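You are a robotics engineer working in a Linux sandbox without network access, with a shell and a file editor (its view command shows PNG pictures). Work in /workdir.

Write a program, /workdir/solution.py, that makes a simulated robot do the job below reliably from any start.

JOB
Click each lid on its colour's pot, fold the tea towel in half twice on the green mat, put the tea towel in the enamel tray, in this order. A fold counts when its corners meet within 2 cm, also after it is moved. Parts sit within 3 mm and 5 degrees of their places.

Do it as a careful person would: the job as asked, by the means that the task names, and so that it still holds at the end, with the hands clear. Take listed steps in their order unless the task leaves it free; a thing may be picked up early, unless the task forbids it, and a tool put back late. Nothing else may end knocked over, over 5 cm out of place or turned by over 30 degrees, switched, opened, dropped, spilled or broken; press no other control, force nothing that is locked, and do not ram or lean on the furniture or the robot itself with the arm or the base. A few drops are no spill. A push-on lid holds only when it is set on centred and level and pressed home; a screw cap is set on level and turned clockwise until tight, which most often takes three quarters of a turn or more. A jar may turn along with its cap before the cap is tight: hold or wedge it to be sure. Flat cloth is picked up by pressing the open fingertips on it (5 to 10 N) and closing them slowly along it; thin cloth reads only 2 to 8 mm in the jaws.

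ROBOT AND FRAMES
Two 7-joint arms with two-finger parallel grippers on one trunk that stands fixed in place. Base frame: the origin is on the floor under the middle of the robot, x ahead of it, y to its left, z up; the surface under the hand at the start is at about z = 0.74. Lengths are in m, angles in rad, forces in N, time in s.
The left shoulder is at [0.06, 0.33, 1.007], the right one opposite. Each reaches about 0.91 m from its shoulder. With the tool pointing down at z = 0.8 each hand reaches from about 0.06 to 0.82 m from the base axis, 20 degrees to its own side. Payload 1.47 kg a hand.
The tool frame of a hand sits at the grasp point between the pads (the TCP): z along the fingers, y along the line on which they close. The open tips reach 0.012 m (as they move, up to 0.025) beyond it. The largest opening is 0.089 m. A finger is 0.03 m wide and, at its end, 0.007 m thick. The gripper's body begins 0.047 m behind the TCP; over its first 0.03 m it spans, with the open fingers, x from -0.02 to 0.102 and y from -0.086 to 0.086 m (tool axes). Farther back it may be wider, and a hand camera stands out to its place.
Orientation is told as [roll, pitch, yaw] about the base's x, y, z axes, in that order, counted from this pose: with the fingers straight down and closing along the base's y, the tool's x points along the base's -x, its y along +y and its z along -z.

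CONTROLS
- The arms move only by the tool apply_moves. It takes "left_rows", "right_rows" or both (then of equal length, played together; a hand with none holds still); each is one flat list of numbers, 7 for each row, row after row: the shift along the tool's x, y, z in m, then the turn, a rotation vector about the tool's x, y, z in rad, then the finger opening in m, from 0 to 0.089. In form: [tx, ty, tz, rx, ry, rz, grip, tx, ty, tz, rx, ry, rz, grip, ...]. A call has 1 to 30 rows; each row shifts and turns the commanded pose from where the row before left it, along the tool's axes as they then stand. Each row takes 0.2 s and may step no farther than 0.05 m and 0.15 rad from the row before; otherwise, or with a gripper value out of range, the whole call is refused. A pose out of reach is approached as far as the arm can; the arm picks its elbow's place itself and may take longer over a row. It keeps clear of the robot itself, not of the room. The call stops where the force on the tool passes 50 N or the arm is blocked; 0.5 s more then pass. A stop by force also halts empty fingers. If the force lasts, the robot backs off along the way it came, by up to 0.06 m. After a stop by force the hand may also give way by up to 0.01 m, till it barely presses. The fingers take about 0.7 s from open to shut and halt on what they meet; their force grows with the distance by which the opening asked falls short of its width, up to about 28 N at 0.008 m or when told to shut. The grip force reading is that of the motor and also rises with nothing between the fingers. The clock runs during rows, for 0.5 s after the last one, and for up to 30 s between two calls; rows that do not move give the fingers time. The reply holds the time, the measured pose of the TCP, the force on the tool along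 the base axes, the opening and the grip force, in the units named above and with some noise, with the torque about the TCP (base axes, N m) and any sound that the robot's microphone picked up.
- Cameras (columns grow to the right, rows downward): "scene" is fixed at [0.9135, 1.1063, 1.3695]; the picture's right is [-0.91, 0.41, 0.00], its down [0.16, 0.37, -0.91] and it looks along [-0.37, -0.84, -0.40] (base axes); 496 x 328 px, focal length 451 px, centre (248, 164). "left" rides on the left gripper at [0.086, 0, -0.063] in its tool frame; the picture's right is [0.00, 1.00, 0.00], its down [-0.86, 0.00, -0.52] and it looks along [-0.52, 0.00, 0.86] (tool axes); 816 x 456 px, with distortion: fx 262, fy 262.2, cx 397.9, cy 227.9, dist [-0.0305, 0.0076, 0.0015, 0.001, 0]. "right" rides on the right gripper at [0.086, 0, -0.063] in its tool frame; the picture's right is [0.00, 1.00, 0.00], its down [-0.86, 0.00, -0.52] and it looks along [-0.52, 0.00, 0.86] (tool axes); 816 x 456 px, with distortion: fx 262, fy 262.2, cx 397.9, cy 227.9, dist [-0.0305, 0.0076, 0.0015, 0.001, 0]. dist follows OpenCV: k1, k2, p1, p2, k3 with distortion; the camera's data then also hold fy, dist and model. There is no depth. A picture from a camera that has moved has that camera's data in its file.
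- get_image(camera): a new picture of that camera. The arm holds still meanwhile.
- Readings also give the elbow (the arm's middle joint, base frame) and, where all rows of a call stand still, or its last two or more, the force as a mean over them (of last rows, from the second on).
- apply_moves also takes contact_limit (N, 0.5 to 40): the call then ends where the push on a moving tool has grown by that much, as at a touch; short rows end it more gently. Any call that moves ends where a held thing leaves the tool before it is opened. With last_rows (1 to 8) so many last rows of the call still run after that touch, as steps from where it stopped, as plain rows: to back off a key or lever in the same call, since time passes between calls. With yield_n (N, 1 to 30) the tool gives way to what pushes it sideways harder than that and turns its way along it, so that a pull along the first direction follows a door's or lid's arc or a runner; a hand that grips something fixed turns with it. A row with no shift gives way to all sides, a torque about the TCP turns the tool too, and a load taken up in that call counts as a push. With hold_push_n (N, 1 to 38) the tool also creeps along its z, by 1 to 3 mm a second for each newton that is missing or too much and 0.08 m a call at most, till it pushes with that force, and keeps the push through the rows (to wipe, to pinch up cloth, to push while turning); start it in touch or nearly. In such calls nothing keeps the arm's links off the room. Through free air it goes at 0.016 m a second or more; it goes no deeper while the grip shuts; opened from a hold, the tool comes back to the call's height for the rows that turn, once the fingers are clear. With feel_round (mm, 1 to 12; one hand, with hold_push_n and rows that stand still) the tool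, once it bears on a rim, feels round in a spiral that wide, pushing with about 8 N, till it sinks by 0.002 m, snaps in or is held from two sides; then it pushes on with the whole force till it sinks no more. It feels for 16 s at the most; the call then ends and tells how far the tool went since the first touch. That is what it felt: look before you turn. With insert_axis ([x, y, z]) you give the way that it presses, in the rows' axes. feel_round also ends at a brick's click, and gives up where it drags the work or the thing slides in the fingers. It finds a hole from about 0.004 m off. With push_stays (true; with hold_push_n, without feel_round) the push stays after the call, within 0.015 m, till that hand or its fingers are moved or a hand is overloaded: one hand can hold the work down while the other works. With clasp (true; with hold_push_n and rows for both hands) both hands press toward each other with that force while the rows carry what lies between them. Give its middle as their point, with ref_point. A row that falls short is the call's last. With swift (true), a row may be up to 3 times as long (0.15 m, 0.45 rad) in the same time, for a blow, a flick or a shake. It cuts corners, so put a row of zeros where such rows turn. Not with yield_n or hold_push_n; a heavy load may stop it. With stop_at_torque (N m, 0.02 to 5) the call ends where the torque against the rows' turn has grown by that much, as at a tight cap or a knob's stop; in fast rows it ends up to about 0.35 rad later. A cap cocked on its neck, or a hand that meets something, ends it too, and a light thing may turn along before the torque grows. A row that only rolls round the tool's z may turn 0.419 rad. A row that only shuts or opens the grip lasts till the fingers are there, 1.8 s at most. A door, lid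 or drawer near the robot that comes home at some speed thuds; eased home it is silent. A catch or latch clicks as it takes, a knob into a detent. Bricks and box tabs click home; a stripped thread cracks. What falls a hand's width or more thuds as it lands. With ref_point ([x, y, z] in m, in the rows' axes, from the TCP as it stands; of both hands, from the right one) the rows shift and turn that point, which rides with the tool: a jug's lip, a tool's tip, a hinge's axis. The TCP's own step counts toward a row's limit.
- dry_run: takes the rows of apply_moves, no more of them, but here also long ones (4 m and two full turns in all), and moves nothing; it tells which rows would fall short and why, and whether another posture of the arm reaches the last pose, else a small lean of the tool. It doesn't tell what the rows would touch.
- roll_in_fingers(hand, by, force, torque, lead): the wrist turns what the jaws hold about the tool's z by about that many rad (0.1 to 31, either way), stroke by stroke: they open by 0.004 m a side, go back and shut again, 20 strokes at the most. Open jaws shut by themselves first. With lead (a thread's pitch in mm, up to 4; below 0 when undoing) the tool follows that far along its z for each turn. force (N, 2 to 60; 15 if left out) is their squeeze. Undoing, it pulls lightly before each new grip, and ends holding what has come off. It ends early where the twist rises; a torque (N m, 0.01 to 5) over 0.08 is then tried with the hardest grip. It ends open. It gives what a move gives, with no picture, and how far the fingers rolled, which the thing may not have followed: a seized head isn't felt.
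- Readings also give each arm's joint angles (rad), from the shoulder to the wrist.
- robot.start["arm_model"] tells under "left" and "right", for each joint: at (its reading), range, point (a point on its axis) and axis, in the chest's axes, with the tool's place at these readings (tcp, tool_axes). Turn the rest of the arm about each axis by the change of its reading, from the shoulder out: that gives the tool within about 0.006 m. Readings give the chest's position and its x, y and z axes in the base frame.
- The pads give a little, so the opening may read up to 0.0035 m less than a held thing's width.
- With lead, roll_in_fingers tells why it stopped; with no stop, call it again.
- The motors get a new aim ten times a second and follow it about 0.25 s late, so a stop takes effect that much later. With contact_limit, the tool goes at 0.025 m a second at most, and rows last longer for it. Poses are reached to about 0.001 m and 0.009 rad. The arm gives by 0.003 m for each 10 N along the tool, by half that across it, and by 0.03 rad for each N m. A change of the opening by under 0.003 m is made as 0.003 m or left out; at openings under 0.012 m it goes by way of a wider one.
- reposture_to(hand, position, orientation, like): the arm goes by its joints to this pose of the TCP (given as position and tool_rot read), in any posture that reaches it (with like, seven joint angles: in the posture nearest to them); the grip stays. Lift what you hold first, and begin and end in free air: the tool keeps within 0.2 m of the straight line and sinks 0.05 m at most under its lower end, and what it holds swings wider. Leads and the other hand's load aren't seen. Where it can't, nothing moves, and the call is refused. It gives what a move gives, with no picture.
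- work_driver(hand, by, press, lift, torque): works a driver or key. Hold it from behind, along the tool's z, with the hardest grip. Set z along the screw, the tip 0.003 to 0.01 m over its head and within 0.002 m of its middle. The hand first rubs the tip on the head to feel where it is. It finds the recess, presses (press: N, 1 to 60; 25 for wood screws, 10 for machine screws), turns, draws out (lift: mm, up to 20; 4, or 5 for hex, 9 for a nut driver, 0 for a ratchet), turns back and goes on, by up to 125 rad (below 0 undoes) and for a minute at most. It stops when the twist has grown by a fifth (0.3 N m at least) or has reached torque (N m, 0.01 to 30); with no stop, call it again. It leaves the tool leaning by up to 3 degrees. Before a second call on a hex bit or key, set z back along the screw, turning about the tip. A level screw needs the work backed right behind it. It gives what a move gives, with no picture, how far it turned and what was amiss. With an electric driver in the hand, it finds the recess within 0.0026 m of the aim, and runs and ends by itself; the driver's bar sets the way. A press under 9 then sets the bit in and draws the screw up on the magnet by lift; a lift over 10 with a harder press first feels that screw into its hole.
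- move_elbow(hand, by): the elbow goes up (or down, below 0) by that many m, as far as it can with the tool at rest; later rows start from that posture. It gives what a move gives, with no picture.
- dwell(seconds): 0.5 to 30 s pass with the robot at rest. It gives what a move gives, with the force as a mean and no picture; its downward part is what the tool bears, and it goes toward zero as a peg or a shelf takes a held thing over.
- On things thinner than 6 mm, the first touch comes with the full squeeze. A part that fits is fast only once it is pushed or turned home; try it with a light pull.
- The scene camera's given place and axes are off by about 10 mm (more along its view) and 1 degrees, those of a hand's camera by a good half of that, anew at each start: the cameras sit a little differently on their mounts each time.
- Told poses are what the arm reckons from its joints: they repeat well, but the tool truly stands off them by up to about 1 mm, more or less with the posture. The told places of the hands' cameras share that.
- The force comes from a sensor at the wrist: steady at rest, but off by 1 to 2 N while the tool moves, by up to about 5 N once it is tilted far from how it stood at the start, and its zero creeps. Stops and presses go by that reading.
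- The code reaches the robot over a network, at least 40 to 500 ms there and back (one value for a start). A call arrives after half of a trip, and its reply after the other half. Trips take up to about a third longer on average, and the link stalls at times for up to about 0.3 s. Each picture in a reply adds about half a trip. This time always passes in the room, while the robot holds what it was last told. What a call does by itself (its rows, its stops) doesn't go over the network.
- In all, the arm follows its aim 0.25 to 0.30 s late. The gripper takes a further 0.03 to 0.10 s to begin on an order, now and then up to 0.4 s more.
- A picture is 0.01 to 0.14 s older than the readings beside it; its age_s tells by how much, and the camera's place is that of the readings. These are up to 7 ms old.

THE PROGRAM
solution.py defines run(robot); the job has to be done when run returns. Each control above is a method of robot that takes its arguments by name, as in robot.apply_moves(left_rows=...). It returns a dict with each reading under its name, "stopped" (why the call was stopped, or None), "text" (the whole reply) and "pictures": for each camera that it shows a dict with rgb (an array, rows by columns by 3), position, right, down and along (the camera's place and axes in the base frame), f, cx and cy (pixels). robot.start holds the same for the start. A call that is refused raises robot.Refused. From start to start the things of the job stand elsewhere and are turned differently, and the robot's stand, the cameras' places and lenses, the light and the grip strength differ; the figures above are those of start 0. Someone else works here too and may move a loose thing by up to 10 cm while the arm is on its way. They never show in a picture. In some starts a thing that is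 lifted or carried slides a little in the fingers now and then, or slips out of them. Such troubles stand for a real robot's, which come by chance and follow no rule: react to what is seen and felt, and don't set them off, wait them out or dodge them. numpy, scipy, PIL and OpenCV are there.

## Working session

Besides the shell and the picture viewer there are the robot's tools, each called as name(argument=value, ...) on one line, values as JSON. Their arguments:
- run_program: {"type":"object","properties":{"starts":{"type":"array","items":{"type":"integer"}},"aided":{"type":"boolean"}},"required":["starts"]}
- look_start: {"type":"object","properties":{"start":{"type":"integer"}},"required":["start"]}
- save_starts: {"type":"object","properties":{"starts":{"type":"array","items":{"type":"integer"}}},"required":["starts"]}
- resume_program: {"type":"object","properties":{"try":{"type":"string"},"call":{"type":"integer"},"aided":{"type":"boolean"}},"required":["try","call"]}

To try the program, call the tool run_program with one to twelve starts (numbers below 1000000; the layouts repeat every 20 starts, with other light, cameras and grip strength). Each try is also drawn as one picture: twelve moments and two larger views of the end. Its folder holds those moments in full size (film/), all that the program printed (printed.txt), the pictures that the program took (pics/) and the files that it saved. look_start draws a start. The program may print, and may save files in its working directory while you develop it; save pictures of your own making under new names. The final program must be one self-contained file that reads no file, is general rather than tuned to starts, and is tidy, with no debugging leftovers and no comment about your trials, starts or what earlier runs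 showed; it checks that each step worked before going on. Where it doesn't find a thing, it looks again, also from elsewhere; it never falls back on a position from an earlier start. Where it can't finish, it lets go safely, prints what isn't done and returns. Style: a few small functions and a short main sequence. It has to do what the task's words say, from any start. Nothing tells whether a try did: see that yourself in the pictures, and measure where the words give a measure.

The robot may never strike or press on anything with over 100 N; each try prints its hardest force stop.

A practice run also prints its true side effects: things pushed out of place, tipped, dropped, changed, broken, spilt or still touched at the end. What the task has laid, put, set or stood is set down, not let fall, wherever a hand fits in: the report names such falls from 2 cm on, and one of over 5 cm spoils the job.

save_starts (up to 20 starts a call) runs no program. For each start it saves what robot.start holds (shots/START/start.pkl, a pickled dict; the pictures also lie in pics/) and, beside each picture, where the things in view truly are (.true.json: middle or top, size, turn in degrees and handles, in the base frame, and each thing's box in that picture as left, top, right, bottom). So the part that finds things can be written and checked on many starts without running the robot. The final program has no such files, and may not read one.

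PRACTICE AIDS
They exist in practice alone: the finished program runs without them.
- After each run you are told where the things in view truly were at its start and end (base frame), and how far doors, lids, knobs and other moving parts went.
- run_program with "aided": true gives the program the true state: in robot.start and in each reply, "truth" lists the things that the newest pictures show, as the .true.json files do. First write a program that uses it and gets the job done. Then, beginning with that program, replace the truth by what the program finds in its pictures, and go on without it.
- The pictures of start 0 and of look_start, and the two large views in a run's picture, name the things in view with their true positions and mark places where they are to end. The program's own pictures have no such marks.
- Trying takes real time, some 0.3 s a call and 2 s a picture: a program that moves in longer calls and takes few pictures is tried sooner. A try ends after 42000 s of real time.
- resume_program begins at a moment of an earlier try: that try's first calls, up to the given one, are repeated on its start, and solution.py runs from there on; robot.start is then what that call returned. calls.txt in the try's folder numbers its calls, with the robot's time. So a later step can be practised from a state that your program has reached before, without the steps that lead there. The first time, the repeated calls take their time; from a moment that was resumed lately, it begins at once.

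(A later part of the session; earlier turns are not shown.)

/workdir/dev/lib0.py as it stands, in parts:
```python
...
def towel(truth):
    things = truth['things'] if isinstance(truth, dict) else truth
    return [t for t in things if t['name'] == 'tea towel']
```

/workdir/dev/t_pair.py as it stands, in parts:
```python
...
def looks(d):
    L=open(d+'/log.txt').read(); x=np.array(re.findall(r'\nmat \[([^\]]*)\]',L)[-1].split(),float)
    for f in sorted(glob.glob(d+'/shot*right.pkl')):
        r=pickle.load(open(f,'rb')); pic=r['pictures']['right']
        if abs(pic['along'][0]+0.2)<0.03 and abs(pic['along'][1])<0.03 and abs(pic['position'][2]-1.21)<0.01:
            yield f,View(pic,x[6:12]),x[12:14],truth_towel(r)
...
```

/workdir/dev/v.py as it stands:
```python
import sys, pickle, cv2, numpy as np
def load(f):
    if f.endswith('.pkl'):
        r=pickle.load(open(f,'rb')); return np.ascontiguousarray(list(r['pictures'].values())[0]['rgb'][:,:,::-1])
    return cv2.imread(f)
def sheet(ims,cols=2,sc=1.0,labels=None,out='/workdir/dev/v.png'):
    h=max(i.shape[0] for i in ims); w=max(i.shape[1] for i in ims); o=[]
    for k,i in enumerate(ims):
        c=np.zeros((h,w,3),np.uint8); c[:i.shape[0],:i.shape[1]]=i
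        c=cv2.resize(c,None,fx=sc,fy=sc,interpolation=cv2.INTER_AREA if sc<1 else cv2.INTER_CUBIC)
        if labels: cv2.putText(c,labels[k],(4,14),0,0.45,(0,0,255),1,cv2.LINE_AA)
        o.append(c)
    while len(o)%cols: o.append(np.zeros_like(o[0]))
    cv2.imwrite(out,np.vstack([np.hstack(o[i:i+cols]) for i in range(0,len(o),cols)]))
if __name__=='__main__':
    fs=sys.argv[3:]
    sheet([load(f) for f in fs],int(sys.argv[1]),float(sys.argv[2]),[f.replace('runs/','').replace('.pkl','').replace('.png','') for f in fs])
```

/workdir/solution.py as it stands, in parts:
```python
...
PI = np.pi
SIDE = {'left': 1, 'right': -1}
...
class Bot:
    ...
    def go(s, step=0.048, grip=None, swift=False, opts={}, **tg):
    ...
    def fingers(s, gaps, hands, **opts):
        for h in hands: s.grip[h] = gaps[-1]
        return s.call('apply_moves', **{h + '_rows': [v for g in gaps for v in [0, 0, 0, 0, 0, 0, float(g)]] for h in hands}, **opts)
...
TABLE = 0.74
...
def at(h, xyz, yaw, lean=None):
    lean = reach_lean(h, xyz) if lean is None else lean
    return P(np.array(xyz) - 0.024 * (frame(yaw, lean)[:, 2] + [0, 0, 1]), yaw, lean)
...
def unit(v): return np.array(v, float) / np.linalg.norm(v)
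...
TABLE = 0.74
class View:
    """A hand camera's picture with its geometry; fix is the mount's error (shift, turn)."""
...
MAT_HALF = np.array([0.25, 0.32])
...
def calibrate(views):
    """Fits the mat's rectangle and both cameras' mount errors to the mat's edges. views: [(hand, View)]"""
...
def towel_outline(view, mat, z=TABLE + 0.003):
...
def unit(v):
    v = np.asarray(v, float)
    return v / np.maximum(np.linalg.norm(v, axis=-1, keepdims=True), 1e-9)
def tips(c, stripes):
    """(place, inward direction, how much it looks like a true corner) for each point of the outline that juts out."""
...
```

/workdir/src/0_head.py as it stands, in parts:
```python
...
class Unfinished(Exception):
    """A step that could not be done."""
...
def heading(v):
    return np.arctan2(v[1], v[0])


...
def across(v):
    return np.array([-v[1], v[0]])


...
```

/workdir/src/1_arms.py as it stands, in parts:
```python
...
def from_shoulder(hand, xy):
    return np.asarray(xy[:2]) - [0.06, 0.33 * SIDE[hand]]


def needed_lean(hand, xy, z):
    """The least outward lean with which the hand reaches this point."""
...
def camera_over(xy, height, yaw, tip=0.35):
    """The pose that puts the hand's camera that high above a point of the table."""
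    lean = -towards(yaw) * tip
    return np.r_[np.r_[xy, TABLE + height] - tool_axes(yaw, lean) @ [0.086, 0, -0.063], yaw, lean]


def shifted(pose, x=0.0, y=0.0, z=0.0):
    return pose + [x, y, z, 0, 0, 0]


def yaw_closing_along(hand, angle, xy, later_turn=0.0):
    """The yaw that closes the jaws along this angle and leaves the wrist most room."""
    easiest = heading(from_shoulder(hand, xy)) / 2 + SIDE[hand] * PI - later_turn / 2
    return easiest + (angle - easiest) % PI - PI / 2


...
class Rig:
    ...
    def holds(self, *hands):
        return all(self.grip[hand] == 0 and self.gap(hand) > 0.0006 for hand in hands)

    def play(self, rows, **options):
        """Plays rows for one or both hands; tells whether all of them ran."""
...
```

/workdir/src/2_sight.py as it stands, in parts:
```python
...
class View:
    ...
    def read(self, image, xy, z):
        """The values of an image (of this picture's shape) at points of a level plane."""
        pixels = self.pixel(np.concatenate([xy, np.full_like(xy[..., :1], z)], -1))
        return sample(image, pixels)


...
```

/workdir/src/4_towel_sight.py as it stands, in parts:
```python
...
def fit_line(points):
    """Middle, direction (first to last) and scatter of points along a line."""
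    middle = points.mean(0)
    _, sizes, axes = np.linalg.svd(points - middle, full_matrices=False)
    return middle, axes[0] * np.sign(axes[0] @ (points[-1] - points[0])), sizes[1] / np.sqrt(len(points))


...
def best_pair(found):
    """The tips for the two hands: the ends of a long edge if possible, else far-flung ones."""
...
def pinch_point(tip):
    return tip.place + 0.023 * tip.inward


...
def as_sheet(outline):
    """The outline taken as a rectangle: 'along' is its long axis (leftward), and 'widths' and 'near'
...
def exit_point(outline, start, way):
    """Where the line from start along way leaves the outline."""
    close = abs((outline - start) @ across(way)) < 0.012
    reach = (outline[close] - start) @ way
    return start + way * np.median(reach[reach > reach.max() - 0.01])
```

View /workdir/dev/v.png

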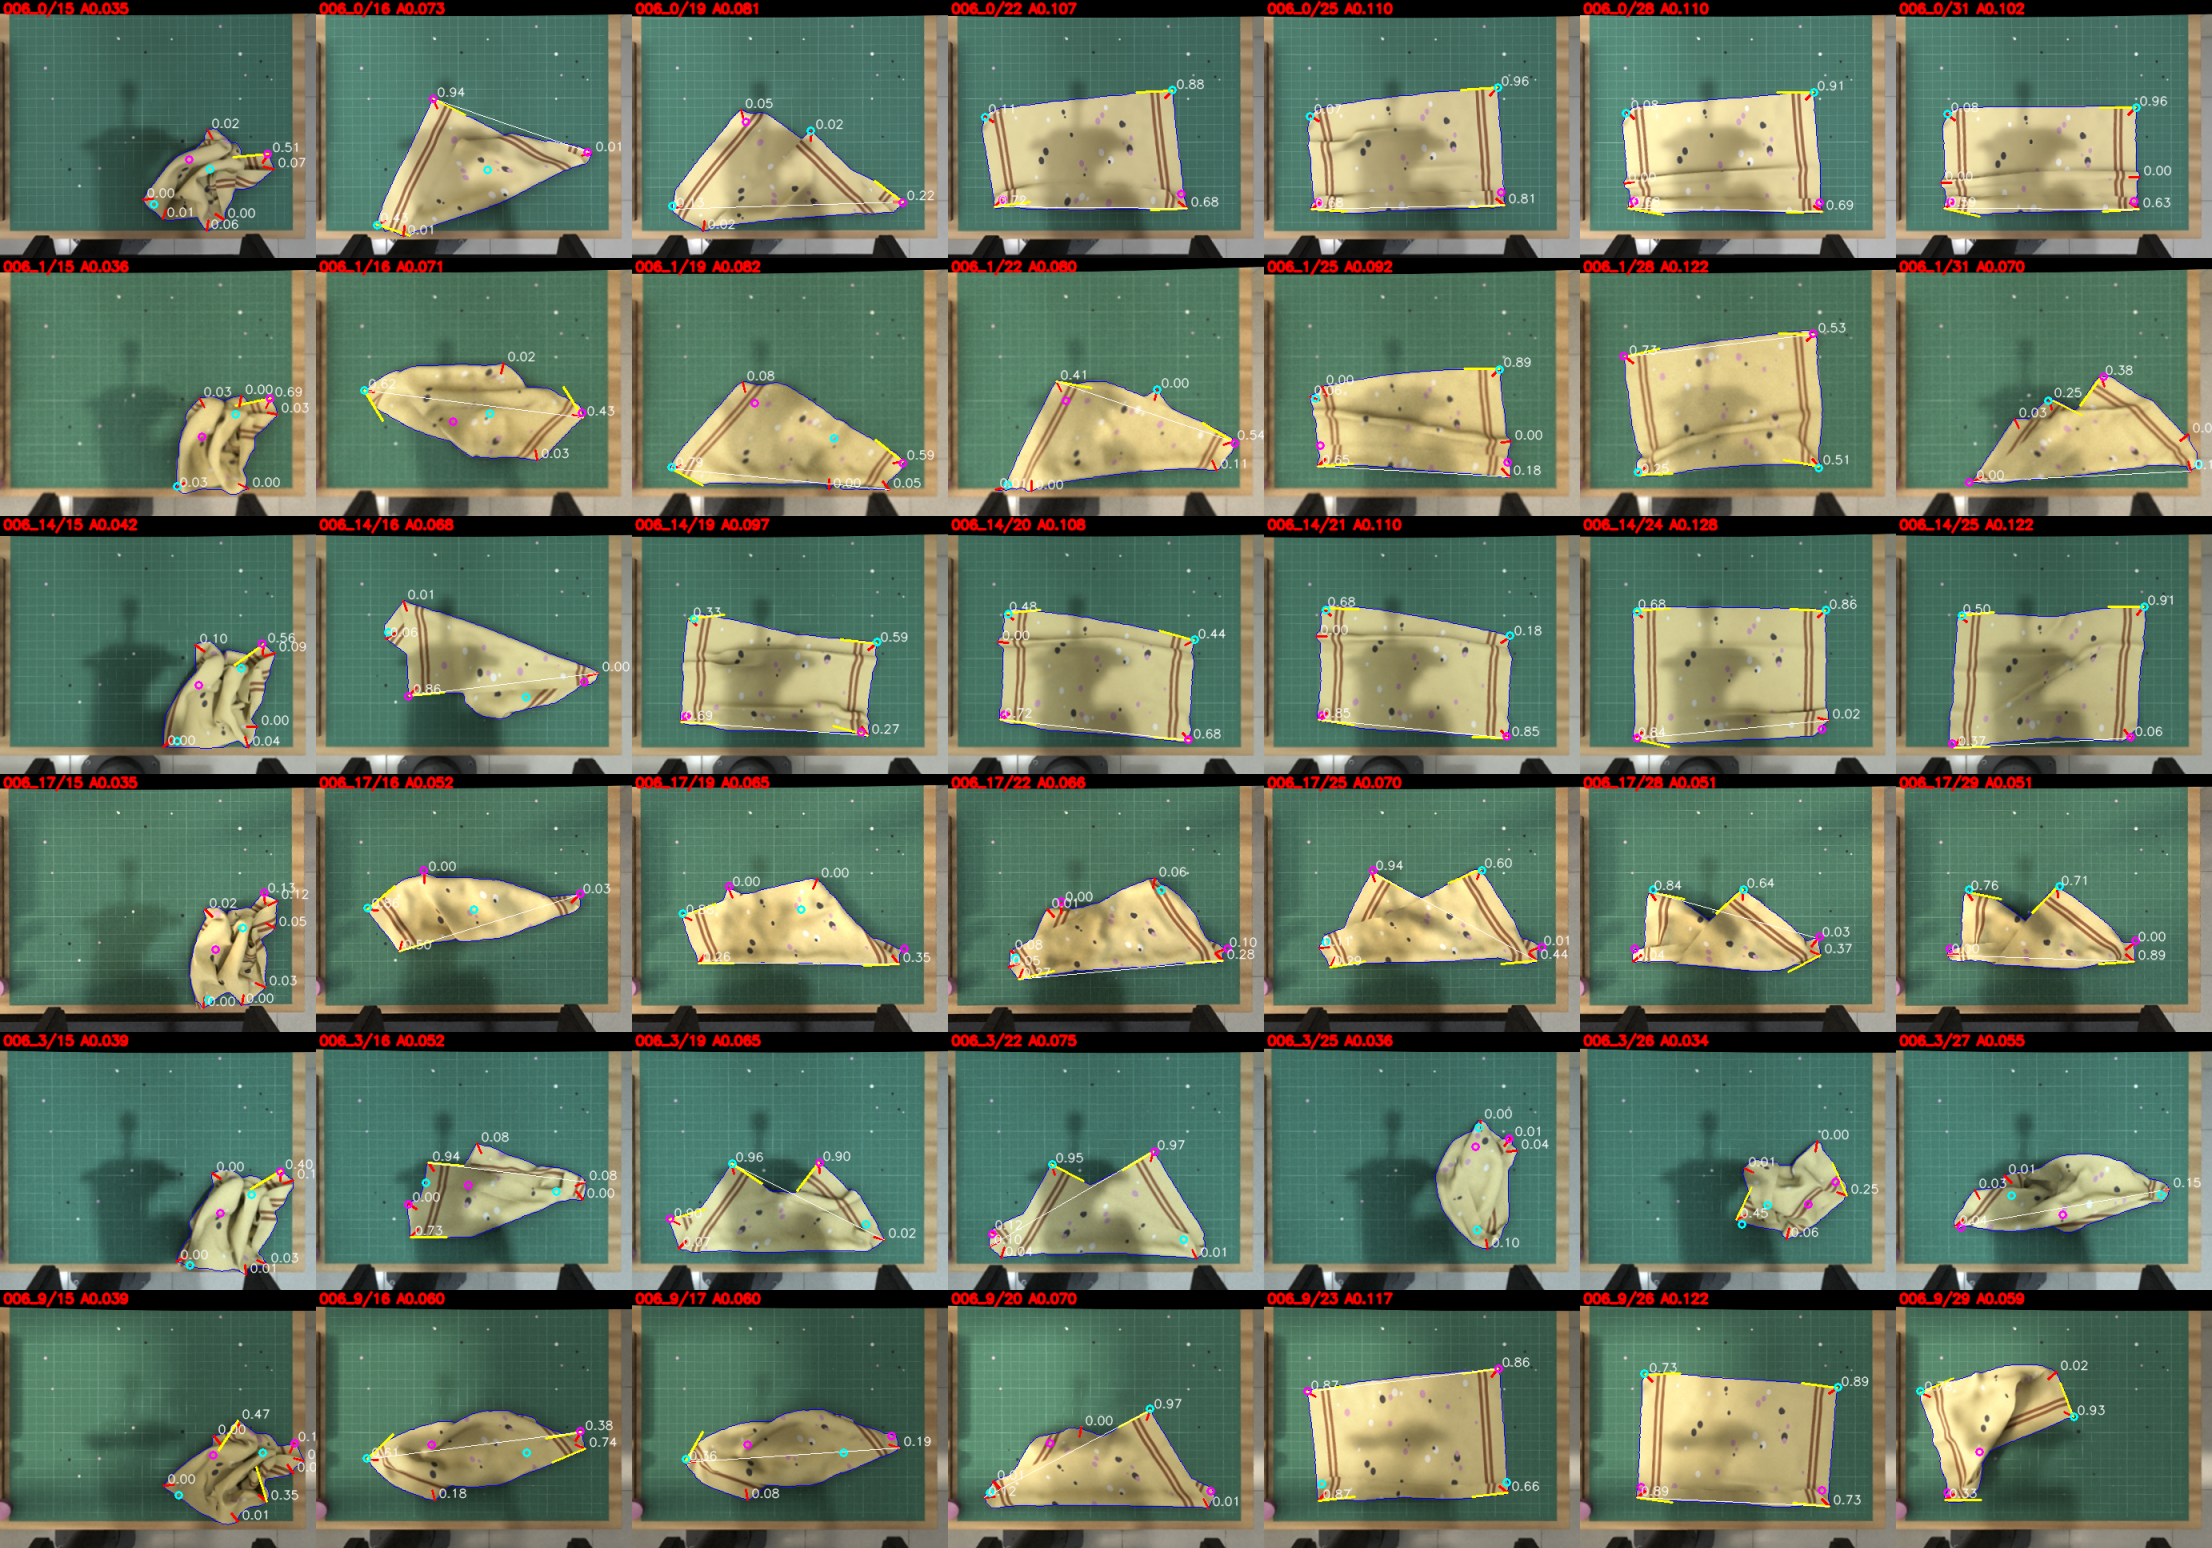

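```bash
cd /workdir/src
cat > 6_towel.py <<'EOF'
# ---------------------------------------------------------------- handling the towel

def near_line(rig):
    """The x on which the towel's free edge is laid."""
    return max(rig.mat[0] - MAT_HALF[0] + 0.025, 0.38)


def look_at_mat(rig):
    """Lifts both hands clear; gives the towel's outline and the view."""
    aims = {'left': at('left', rig.mat + [-0.1, 0.5], 1.02, PI),
            'right': camera_over([max(rig.mat[0] - 0.05, 0.46), rig.mat[1]], 0.5, -PI)}
    rig.go({hand: [shifted(rig.pose(hand), z=max(0, 0.9 - rig.pose(hand)[2])), aims[hand]] for hand in HANDS},
           grip=OPEN, swift=True)
    view = rig.view('right')
    return towel_outline(view, rig.mat, MAT_HALF + 0.1, TABLE + 0.003, rig.mat), view


def squeeze(rig, hands, opening, force):
    """Presses the open fingertips on the cloth and closes them slowly."""
    gaps = [opening] * 2 + list(np.linspace(opening, 0, int(opening / 0.006) + 2)) + [0]
    rig.grip.update(dict.fromkeys(hands, 0))
    rows = [[0.0002 * (-1) ** k, 0, 0, 0, 0, 0, gap] for k, gap in enumerate(gaps)]
    rig.play(dict.fromkeys(hands, rows), hold_push_n=force)


def pinch(rig, spots, opening=0.045, force=7, floor=TABLE):
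    """Pinches up the cloth at {hand: (xy, yaw)}; tells whether every hand got some."""
    def poses(height):
        return {hand: [at(hand, xy, floor + height, yaw, needed_lean(hand, xy, floor + 0.025))]
                for hand, (xy, yaw) in spots.items()}

    rig.go(poses(0.11), grip=opening, swift=True)
    rig.go(poses(0.03), step=0.03)
    squeeze(rig, spots, opening, force)
    return rig.holds(*spots)


def pinch_layers(rig, hand, xy, yaw, opening, least, most):
    """Pinches folded cloth, again if need be, till the jaws read as they do on all its layers."""
    pinch(rig, {hand: (xy, yaw)}, opening, 10)
    for _ in range(4):
        rig.go({hand: [shifted(rig.pose(hand), z=0.009)]})
        if least < rig.gap(hand) < most:
            return True
        rig.fingers([hand], [0.028])
        squeeze(rig, [hand], 0.028, 10)
    return False


def let_go(rig, hands, onward=(0, 0)):
    rig.fingers(hands, [0.015, 0.028])
    rig.go({hand: [shifted(rig.pose(hand), *onward, 0.03)] for hand in hands}, step=0.015)


def put_down(rig):
    """Lowers whatever cloth is still held on to the mat and opens the hands."""
    for hand in HANDS:
        pose = rig.pose(hand)
        if rig.holds(hand) and pose[2] > TABLE + 0.06:
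            spot = [near_line(rig) + 0.1, rig.mat[1] + 0.12 * SIDE[hand]]
            rig.go({hand: [at(hand, spot, pose[2], pose[3]), at(hand, spot, TABLE + 0.045, pose[3])]})
        if rig.grip[hand] == 0:
            let_go(rig, [hand])


def drag_out(rig, xy, inward, opening=0.045):
    """Lifts the towel by one spot, so that it falls open, and trails it along the mat."""
    turn = (PI / 2 - heading(inward) + PI / 2) % PI - PI / 2
    yaw = yaw_closing_along('right', heading(inward), xy, turn)
    if pinch(rig, {'right': (xy, yaw)}, opening):
        x, y = max(rig.mat[0] - 0.14, 0.38), rig.mat[1]
        if rig.go({'right': [at('right', (xy + rig.mat) / 2, 1.05, yaw), at('right', (x + 0.08, y + 0.23), 1.31, yaw + turn)]}):
            rig.go({'right': [at('right', spot, z, yaw + turn) for spot, z in
                              (((x + 0.08, y + 0.23), 1.27), ((x, y - 0.24), 0.8), ((x, y - 0.27), 0.775))]})
    put_down(rig)


def pinch_both(rig, spots, angles):
    """Pinches with both hands, so turned that the wrists have room to set the two spots side by side."""
    turn = PI / 2 - heading(spots['left'] - spots['right'])
    return pinch(rig, {hand: (spots[hand], yaw_closing_along(hand, angles[hand], spots[hand], turn)) for hand in HANDS})


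def lay_out(rig, depth, slack):
    """Lifts what both hands hold, draws it taut and lays it on the mat, moving away from the robot."""
    left, right = rig.pose('left'), rig.pose('right')
    span, turn = norm(left[:2] - right[:2]) - 0.012, PI / 2 - heading(left - right)
    yaw = {'left': left[3] + turn, 'right': right[3] + turn}

    def poses(*way):
        return {hand: [at(hand, (x, rig.mat[1] + 0.01 + SIDE[hand] * span / 2), z, yaw[hand]) for x, z in way]
                for hand in HANDS}

    x, closer = near_line(rig), 0.006 * unit(left - right)[:2]
    ways = poses((x + 0.02, TABLE + depth + 0.09))
    for hand, pose in zip(HANDS, (left, right)):
        ways[hand].insert(0, at(hand, pose[:2] - SIDE[hand] * closer, TABLE + 0.1, pose[3]))
    if not rig.go(ways) or not rig.holds(*HANDS):
        return False
    rig.go({'right': [shifted(rig.pose('right'), y=-0.09)]}, step=0.005, contact_limit=2)
    span = rig.pose('left')[1] - rig.pose('right')[1] - slack
    if span > 0.42 and depth > SHORT / 2:
        depth -= 0.04
    top = TABLE + depth + 0.035
    way = (x - 0.12, top + 0.03), (x - 0.11, top), (x + depth - 0.04, TABLE + 0.055), (x + depth, TABLE + 0.034)
    if not rig.holds(*HANDS) or not rig.go(poses(*way)) or not rig.holds(*HANDS):
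        return False
    let_go(rig, HANDS, (0.025, 0))
    return True


def lay_packet(rig, hand, end, floor, yaw, way=(0, 1)):
    """Lays the folded towel that hangs from the hand, trailing it along 'way' to 'end'."""
    steps = (0.27, 0.275), (0.27, 0.235), (0.23, 0.2), (0.03, 0.06), (0, 0.036)
    poses = [at(hand, end - back * np.array(way), floor + height, yaw) for back, height in steps]
    start = rig.pose(hand)
    if not rig.go({hand: [shifted(start, z=0.08), at(hand, start[:2], TABLE + 0.28, yaw), poses[0]]}):
        return False
    if not rig.holds(hand) or not rig.go({hand: poses[1:]}) or not rig.holds(hand):
        return False
    let_go(rig, [hand], 0.02 * np.array(way))
    return True


def lies_flat(outline):
    sheet = as_sheet(outline)
    return (abs(sheet.length - LONG) < 0.015 and sheet.along[1] > 0.9 and sheet.widths.min() > SHORT - 0.055
            and fit_line(sheet.near)[2] < 0.005)


def spread(rig, tangled):
    """Spreads the towel on the mat and gives its outline; a tangled one is first shaken out."""
    for _ in range(12):
        outline, view = look_at_mat(rig)
        if not len(outline):
            continue
        if lies_flat(outline):
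            return outline
        found = tips(outline, view)
        pair = best_pair(found)
        middle = outline.mean(0)
        if tangled:
            drag_out(rig, middle, (0, 1), 0.035)
        elif pair:
            if pinch_both(rig, {hand: pinch_point(pair[hand]) for hand in HANDS},
                          {hand: heading(pair[hand].inward) for hand in HANDS}):
                lay_out(rig, SHORT - 0.03, 0.01)
            put_down(rig)
        else:
            tip = max(found, key=lambda t: t.clean + 2 * norm(t.place - middle)
                      - 10 * max(norm(from_shoulder('right', pinch_point(t))) - 0.71, 0))
            drag_out(rig, pinch_point(tip), tip.inward)
        tangled = False
    raise Unfinished('the towel could not be spread out')


def fold_first(rig, outline):
    """Lifts the towel by the ends of its long middle line and lays it down doubled."""
    sheet = as_sheet(outline)
    away = -across(sheet.along)
    spots = {}
    for hand, near in zip(HANDS, (sheet.near[-3:], sheet.near[:3])):
        outward = SIDE[hand] * sheet.along
        spots[hand] = exit_point(outline, near.mean(0) + away * (SHORT / 2 + 0.001), outward) - 0.022 * outward
    done = pinch_both(rig, spots, dict.fromkeys(HANDS, heading(away))) and lay_out(rig, SHORT / 2 - 0.01, 0.005)
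    put_down(rig)
    return done


def middle_line(outline):
    """Both ends (right, left) of the line that runs along the middle of a folded towel."""
    sheet = as_sheet(outline)
    middle, along, _ = fit_line(sheet.near - np.outer(sheet.widths / 2, across(sheet.along)))
    return exit_point(outline, middle, -along), exit_point(outline, middle, along)


def fold_second(rig, outline):
    """Lifts the doubled towel by its middle and lays it down doubled again."""
    right, left = middle_line(outline)
    middle, turn = (right + left) / 2, PI / 2 - heading(left - right)
    yaw = yaw_closing_along('right', heading(left - right), middle, turn)
    done = (pinch_layers(rig, 'right', middle, yaw, 0.06, 0.0027, 0.0055)
            and lay_packet(rig, 'right', np.array([near_line(rig) + 0.08, rig.mat[1] + 0.18]), TABLE, yaw + turn))
    put_down(rig)
    return done


def carry(rig, outline, tray):
    """Takes the folded towel by its fold and lays it in the tray."""
    right, left = middle_line(outline)
    spot, turn = left - 0.022 * unit(left - right), PI / 2 - heading(left - right)
    yaw = yaw_closing_along('left', heading(left - right), spot, turn)
    done = (pinch_layers(rig, 'left', spot, yaw, 0.055, 0.003, 0.009)
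            and lay_packet(rig, 'left', tray + [0, 0.085], TABLE + 0.013, yaw + turn))
    put_down(rig)
    return done


EOF
cat > ../dev/m_towel.py <<'EOF'
def survey(rig):
    V = [(h, View(rig.robot.start['pictures'][h], np.zeros(6))) for h in HANDS]
    rig.go({'left': [at('left', (0.4, 0.33), 1.1, PI, np.array([0.2, 0]))], 'right': [at('right', (0.45, -0.22), 1.15, -PI, np.array([0.35, 0]))]}, swift=True)
    V += [(h, rig.view(h)) for h in HANDS]
    calibrate(rig, V)
    rack = rig.mat + [-0.18, 0.49]
    for l, r in ((at('left', rack + [0, -0.1], 0.95, PI / 2), camera_over(rig.mat + [-0.1, -0.05], 0.47, -PI / 2)),
                 (at('left', rack + [0, 0.08], 0.95, 1.5 * PI), camera_over(rig.mat + [-0.1, -0.1], 0.4, -1.5 * PI)),
                 (camera_over(rig.mat + [-0.03, 0.28], 0.45, PI), camera_over(rig.mat + [-0.05, -0.12], 0.45, -PI))):
        rig.go({'left': [l], 'right': [r]}, swift=True)
        V += [(h, rig.view(h)) for h in HANDS]
    calibrate(rig, V)
def run(robot):
    rig = Rig(robot)
    survey(rig)
    tangled = False
    for _ in range(2):
        outline = spread(rig, tangled); tangled = True
        if not fold_first(rig, outline): continue
        outline, view = look_at_mat(rig); s = as_sheet(outline)
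        log('STRIP', round(s.length, 4), s.widths.round(3).tolist())
        if s.widths.max() > 0.19 or abs(s.length - LONG) > 0.02: continue
        if not fold_second(rig, outline): continue
        outline, view = look_at_mat(rig); s = as_sheet(outline)
        log('PACKET', round(s.length, 4), s.widths.round(3).tolist())
        if s.widths.max() > 0.22 or abs(s.length - LONG / 2) > 0.04: continue
        tray = rig.mat + [0.05, 0.49]
        carry(rig, outline, tray)
        rig.go({'left': [shifted(rig.pose('left'), z=0.1), camera_over(tray - [0.03, 0], 0.3, PI)]}, grip=OPEN, swift=True); rig.view('left')
        return
EOF
cat > ../dev/wrap.py <<'EOF'


# ======== development wrapper
import pickle as _pickle, time as _time
_LOG = open('log.txt', 'w')
def log(*a): print(*a, file=_LOG, flush=True)
def _short(v):
    if isinstance(v, np.ndarray): return str(v.round(4).tolist()) if v.size < 13 else '<%s>' % (v.shape,)
    if isinstance(v, (float, np.floating)): return '%.4f' % v
    if isinstance(v, dict): return '{' + ', '.join('%s: %s' % (k, _short(x)) for k, x in v.items()) + '}'
    if isinstance(v, (list, tuple)): return '(' + ', '.join(map(_short, v[:8])) + ')'
    if isinstance(v, (Rig, View)): return type(v).__name__
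    return str(v)
class _Proxy:
    def __init__(s, robot): s._r = robot; s.start = robot.start; s.Refused = robot.Refused; s.n = 0; s.k = 0; s.rig = None
    def __getattr__(s, name):
        f = getattr(s._r, name)
        def call(**kw):
            t = _time.time(); r = f(**kw); s.k += 1
            if name == 'get_image':
                s.n += 1; _pickle.dump(r, open('shot%03d_%s.pkl' % (s.n, kw['camera']), 'wb'))
                T = [x for x in r.get('truth') or [] if x['name'] == 'tea towel']; extra = ''
                if T:
                    C = np.array(T[0]['own_corners'])
                    extra = '%s open %.2f d %s' % (C.tolist(), T[0]['lies_open'], [int(1e3 * norm(C[i] - C[j])) for i, j in ((0, 3), (1, 2), (0, 1), (2, 3), (0, 2), (1, 3))])
                log('  #%d shot%03d_%s' % (s.k, s.n, kw['camera']), extra)
            else:
                hs = [h for h in HANDS if h + '_rows' in kw or kw.get('hand') == h]
                log('  #%d t=%.1f real %.0f' % (s.k, r['time_s'], _time.time() - t), *['%s %s %s F%s gap %.4f %s' % (h[0], r[h + '_position'], np.round(r[h + '_tool_rot'], 2).tolist(), r[h + '_wrist_force'], r[h + '_finger_gap'], r[h + '_gripper_force']) for h in hs],
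                    {k: v for k, v in kw.items() if 'rows' not in k and k != 'swift'} or '', r['stopped'] or '', *[l for l in r['text'].split('\n') if 'heard' in l or 'short' in l or 'felt' in l or 'feel' in l])
            return r
        return call
def _trace(name):
    f = globals()[name]
    def g(*a, **kw):
        log('>', name, ', '.join(_short(x) for x in a if not isinstance(x, (Rig, View))))
        r = f(*a, **kw)
        log('<', name, _short(r))
        if name == 'calibrate': log('mat', np.r_[a[0].mount['left'], a[0].mount['right'], a[0].mat].round(4))
        return r
    globals()[name] = g
for _n in TRACE: _trace(_n)
_run = run
def run(robot):
    try: _run(_Proxy(robot))
    except Exception:
        import traceback; log(traceback.format_exc()); raise
EOF
cat > ../dev/mk.sh <<'EOF'
#!/bin/bash
# usage: mk.sh main.py "traced names"
cd /workdir; { cat src/[0-6]_*.py; cat $1; echo "TRACE = '$2'.split()"; cat dev/wrap.py; } > solution.py; python3 -m pyflakes solution.py 2>/dev/null; python3 -c "import ast;ast.parse(open('/workdir/solution.py').read())"
EOF
chmod +x ../dev/mk.sh; cd ..; cat dev/kin.py | head -60; python3 - <<'EOF'
import sys; sys.path.insert(0,'dev')
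from t_pair import *
for d in ('runs/007_start0','runs/007_start3','runs/007_start1','runs/006_start9','runs/006_start14'):
    for f,v,mat,T in looks(d):
        c=towel_outline(v,mat,MAT_HALF+0.1,0.743,mat); s=as_sheet(c)
        if abs(s.length-LONG)<0.02: print(f,lies_flat(c),round(s.length,4),s.widths.round(3)[::2],round(fit_line(s.near)[2],4), np.round(middle_line(c),3).tolist())
EOF
```

```text
import numpy as np, pickle
from scipy.spatial.transform import Rotation as Rot
DOWN = np.diag([-1.0, 1.0, -1.0])
M = pickle.load(open('/workdir/shots/0/start.pkl','rb'))['arm_model']
CH = np.array([0,0,1.007])
def rod(a,t):
    K=np.array([[0,-a[2],a[1]],[a[2],0,-a[0]],[-a[1],a[0],0]])
    return np.eye(3)+np.sin(t)*K+(1-np.cos(t))*K@K
def fk(h,q):
    m=M[h]; R=np.eye(3); t=np.zeros(3); P=[];A=[]
    for p,a,q0,qi in zip(m['point'],m['axis'],m['at'],q):
        p=np.array(p);a=np.array(a)/np.linalg.norm(a)
        P.append(R@p+t+CH);A.append(R@a)
        r=rod(a,qi-q0); t=t+R@(p-r@p); R=R@r
    return R@np.array(m['tcp'])+t+CH, R@np.array(m['tool_axes']).T, np.array(P), np.array(A)
def ik(h,p,R,q=None,it=150):
    m=M[h]; lo,hi=np.array(m['range']).T
    s=1 if h=='right' else -1
    if q is None:
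        az=np.arctan2(p[1]+0.33*s,p[0]-0.06)
        q=np.array([s*az,0.3,0,1.6,0,1.3,0.])
    q=np.array(q,float)
    for i in range(it):
        t,T,P,A=fk(h,q)
        e=np.r_[p-t,0.3*Rot.from_matrix(R@T.T).as_rotvec()]
        J=np.vstack([np.cross(A,t-P).T,0.3*A.T])
        Ji=J.T@np.linalg.inv(J@J.T+1e-4*np.eye(6))
        dq=Ji@e
        if i<it-20:
            n=np.zeros(7); n[2]=-0.1*q[2]; dq+=(np.eye(7)-Ji@J)@n
        dq*=min(1,0.3/np.abs(dq).max())
        q=np.clip(q+dq,lo,hi)
    return q,np.linalg.norm(e)
def rot(yaw=0,pitch=0,roll=0):
    return Rot.from_euler('xyz',[roll,pitch,yaw]).as_matrix()@DOWN
if __name__=='__main__':
    np.set_printoptions(precision=3,suppress=True)
    for h in ('left','right'):
        t,T,P,A=fk(h,np.zeros(7)); print(h,t,T,P,A,sep='\n')
    for r in (0.2,0.25,0.3,0.5,0.65,0.7,0.72,0.75,0.78,0.8,0.85):
      for tilt in (0,0.2,0.4,0.6):
        q,e=ik('right',np.array([0.06+r,-0.33,0.76]),rot(np.pi,tilt))
        print(r,tilt,q,round(e,4))
runs/007_start0/shot18_right.pkl False 0.4484 [0.312 0.314 0.313 0.311 0.313 0.313 0.312 0.311 0.312 0.313 0.307] 0.0019 [[0.448, -0.384], [0.412, 0.042]]
runs/007_start0/shot19_right.pkl False 0.4323 [0.313 0.312 0.313 0.311 0.312 0.313 0.308 0.29  0.272 0.191 0.175] 0.0269 [[0.427, -0.385], [0.462, 0.046]]
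runs/007_start0/shot22_right.pkl False 0.4356 [0.156 0.158 0.158 0.158 0.158 0.16  0.16  0.156 0.161 0.164 0.166] 0.0038 [[0.407, -0.428], [0.399, 0.004]]
runs/007_start3/shot14_right.pkl False 0.4153 [0.212 0.271 0.284 0.265 0.246 0.222 0.194 0.158 0.131 0.12  0.068] 0.0263 [[0.467, -0.361], [0.32, 0.04]]
runs/007_start3/shot26_right.pkl False 0.4254 [0.285 0.283 0.279 0.274 0.266 0.256 0.246 0.236 0.223 0.207 0.185] 0.0018 [[0.516, -0.342], [0.403, 0.044]]
runs/007_start3/shot30_right.pkl False 0.431 [0.075 0.086 0.109 0.132 0.171 0.179 0.171 0.176 0.185 0.185 0.172] 0.0087 [[0.329, -0.47], [0.434, -0.05]]
runs/007_start3/shot37_right.pkl False 0.4374 [0.271 0.27  0.268 0.268 0.268 0.266 0.265 0.264 0.264 0.265 0.262] 0.0013 [[0.464, -0.407], [0.45, 0.025]]
runs/007_start1/shot14_right.pkl False 0.44 [0.082 0.103 0.132 0.151 0.171 0.194 0.218 0.243 0.272 0.299 0.319] 0.0025 [[0.367, -0.494], [0.492, -0.051]]
runs/007_start1/shot28_right.pkl False 0.4352 [0.266 0.26  0.254 0.251 0.248 0.245 0.242 0.238 0.238 0.236 0.233] 0.0022 [[0.502, -0.43], [0.49, 0.004]]
runs/007_start1/shot39_right.pkl False 0.4418 [0.083 0.1   0.124 0.152 0.195 0.19  0.195 0.21  0.223 0.218 0.151] 0.016 [[0.371, -0.468], [0.528, -0.063]]
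runs/006_start9/shot23_right.pkl False 0.4329 [0.284 0.285 0.285 0.284 0.278 0.275 0.269 0.267 0.266 0.258 0.255] 0.0019 [[0.551, -0.52], [0.522, -0.091]]
runs/006_start9/shot26_right.pkl True 0.4358 [0.269 0.275 0.281 0.283 0.281 0.281 0.281 0.283 0.286 0.287 0.287] 0.0019 [[0.517, -0.547], [0.543, -0.115]]
runs/006_start14/shot19_right.pkl False 0.4323 [0.206 0.209 0.214 0.216 0.22  0.224 0.234 0.244 0.248 0.247 0.25 ] 0.0028 [[0.63, -0.366], [0.676, 0.058]]
runs/006_start14/shot20_right.pkl False 0.4365 [0.235 0.239 0.244 0.249 0.251 0.255 0.259 0.263 0.264 0.257 0.259] 0.0019 [[0.63, -0.378], [0.687, 0.046]]
runs/006_start14/shot21_right.pkl False 0.4356 [0.236 0.241 0.245 0.252 0.255 0.26  0.267 0.269 0.271 0.267 0.264] 0.0022 [[0.637, -0.383], [0.692, 0.043]]
runs/006_start14/shot24_right.pkl True 0.4345 [0.285 0.288 0.294 0.294 0.296 0.298 0.302 0.303 0.307 0.306 0.301] 0.002 [[0.669, -0.384], [0.663, 0.049]]
runs/006_start14/shot25_right.pkl False 0.4418 [0.28  0.302 0.297 0.287 0.276 0.276 0.279 0.287 0.294 0.306 0.299] 0.0055 [[0.668, -0.38], [0.651, 0.041]]
```

```bash
cd /workdir && ls src dev && wc -l src/*.py && cat src/0_head.py src/1_arms.py
```

```text
dev:
build.sh
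cal0.py
e1.py
e10.py
e2.py
e3.py
e4.py
e5.py
e6.py
e7.py
e8.py
e9.py
kin.py
lg.sh
lib0.py
lib1.py
lib2.py
lock
m_left.png
m_right.png
m_scene.png
m_towel.py
mk.sh
mont.py
rounds.py
sl.py
t_cal.py
t_col.py
t_lid.py
t_pair.py
t_tow.py
t_tow2.py
t_z.py
v.png
v.py
vis.py
vis2.py
vis3.py
wrap.py

src:
0_head.py
1_arms.py
2_sight.py
4_towel_sight.py
6_towel.py
   42 src/0_head.py
  106 src/1_arms.py
  137 src/2_sight.py
  112 src/4_towel_sight.py
  198 src/6_towel.py
  595 total
"""Clicks the lids on their pots, folds the tea towel twice on the mat and lays it in the tray."""
from collections import namedtuple

import cv2
import numpy as np
from numpy.linalg import norm
from scipy.optimize import least_squares
from scipy.spatial.transform import Rotation as Rot

PI = np.pi
TABLE = 0.74
MAT_HALF = np.array([0.25, 0.32])
SIDE = {'left': 1, 'right': -1}
HANDS = tuple(SIDE)
OPEN = 0.089


class Unfinished(Exception):
    """A step that could not be done."""


def unit(v):
    v = np.asarray(v, float)
    return v / np.maximum(norm(v, axis=-1, keepdims=True), 1e-9)


def heading(v):
    return np.arctan2(v[1], v[0])


def towards(angle):
    return np.array([np.cos(angle), np.sin(angle)])


def across(v):
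    return np.array([-v[1], v[0]])


def bell(error, width):
    return np.exp(-(error / width) ** 2)


# ---------------------------------------------------------------- arms
# A pose is [x, y, z, yaw, lean x, lean y]; the lean swings the fingertips out from straight down.

def tool_axes(yaw, lean):
    turn = Rot.from_rotvec([lean[1], -lean[0], 0]) * Rot.from_rotvec([0, 0, yaw])
    return turn.as_matrix() @ np.diag([-1.0, 1.0, -1.0])


def from_shoulder(hand, xy):
    return np.asarray(xy[:2]) - [0.06, 0.33 * SIDE[hand]]


def needed_lean(hand, xy, z):
    """The least outward lean with which the hand reaches this point."""
    out = from_shoulder(hand, xy)
    for lean in np.arange(0, 1.5, 0.02):
        wrist_out = norm(out) - 0.247 * np.sin(lean) - 0.076 * np.cos(lean)
        wrist_up = z - 1.007 + 0.247 * np.cos(lean) - 0.076 * np.sin(lean)
        if np.hypot(wrist_out, wrist_up) < 0.635:
            break
    return unit(out) * lean


def at(hand, xy, z, yaw, lean=None):
    """The pose whose fingertips stand where those of an upright tool at (xy, z) would."""
    lean = needed_lean(hand, xy, z) if lean is None else lean
    return np.r_[np.r_[xy[:2], z] - 0.024 * (tool_axes(yaw, lean)[:, 2] + [0, 0, 1]), yaw, lean]


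def camera_over(xy, height, yaw, tip=0.35):
    """The pose that puts the hand's camera that high above a point of the table."""
    lean = -towards(yaw) * tip
    return np.r_[np.r_[xy, TABLE + height] - tool_axes(yaw, lean) @ [0.086, 0, -0.063], yaw, lean]


def shifted(pose, x=0.0, y=0.0, z=0.0):
    return pose + [x, y, z, 0, 0, 0]


def yaw_closing_along(hand, angle, xy, later_turn=0.0):
    """The yaw that closes the jaws along this angle and leaves the wrist most room."""
    easiest = heading(from_shoulder(hand, xy)) / 2 + SIDE[hand] * PI - later_turn / 2
    return easiest + (angle - easiest) % PI - PI / 2


def row(a, b, grip):
    first, second = tool_axes(a[3], a[4:]), tool_axes(b[3], b[4:])
    return [*(first.T @ (b[:3] - a[:3])), *Rot.from_matrix(first.T @ second).as_rotvec(), grip]


class Rig:
    """The robot, its latest readings and what is known of the cameras and the mat."""

    def __init__(self, robot):
        self.robot, self.last = robot, robot.start
        self.grip = {hand: OPEN for hand in HANDS}
        self.mount = {hand: np.zeros(6) for hand in HANDS}
        self.mat = None

    def pose(self, hand):
        turn = Rot.from_euler('xyz', self.last[hand + '_tool_rot'])
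        place, along = self.last[hand + '_position'], turn.apply([0, 0, -1])
        lean = unit(along[:2]) * np.arctan2(norm(along[:2]), -along[2])
        yaw = heading((Rot.from_rotvec([-lean[1], lean[0], 0]) * turn).apply([1, 0, 0]))
        wrist = heading(from_shoulder(hand, place)) + SIDE[hand] * (PI + self.last[hand + '_joint angles'][6])
        return np.r_[place, yaw + 2 * PI * np.round((wrist - yaw) / (2 * PI)), lean]

    def gap(self, hand):
        return self.last[hand + '_finger_gap']

    def holds(self, *hands):
        return all(self.grip[hand] == 0 and self.gap(hand) > 0.0006 for hand in hands)

    def play(self, rows, **options):
        """Plays rows for one or both hands; tells whether all of them ran."""
        for k in range(0, max(map(len, rows.values())), 30):
            flat = {hand + '_rows': np.ravel(rows[hand][k:k + 30]).tolist() for hand in rows}
            self.last = self.robot.apply_moves(**flat, **options)
            if self.last['stopped']:
                return False
        return True

    def go(self, ways, grip=None, step=0.048, swift=False, **options):
        """Moves hands through poses ({hand: [pose, ...]}), in step with each other."""
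        turn = 0.138
        if swift:
            step, turn, options = 0.12, 0.38, dict(options, swift=True)
        if grip is not None:
            self.grip.update(dict.fromkeys(ways, grip))
        paths = {hand: [self.pose(hand)] for hand in ways}
        for aims in zip(*ways.values()):
            legs = [aim - paths[hand][-1] for hand, aim in zip(ways, aims)]
            count = int(max(max(norm(leg[:3]) / step, norm(leg[3:]) / turn) for leg in legs)) + 1
            for hand, aim in zip(ways, aims):
                paths[hand] += list(np.linspace(paths[hand][-1], aim, count + 1)[1:])
        rows = {hand: [row(a, b, self.grip[hand]) for a, b in zip(path, path[1:])] for hand, path in paths.items()}
        return self.play(rows, **options)

    def fingers(self, hands, gaps):
        self.grip.update(dict.fromkeys(hands, gaps[-1]))
        return self.play({hand: [[0] * 6 + [gap] for gap in gaps] for hand in hands})

    def view(self, hand):
        return View(self.robot.get_image(camera=hand)['pictures'][hand], self.mount[hand])
```

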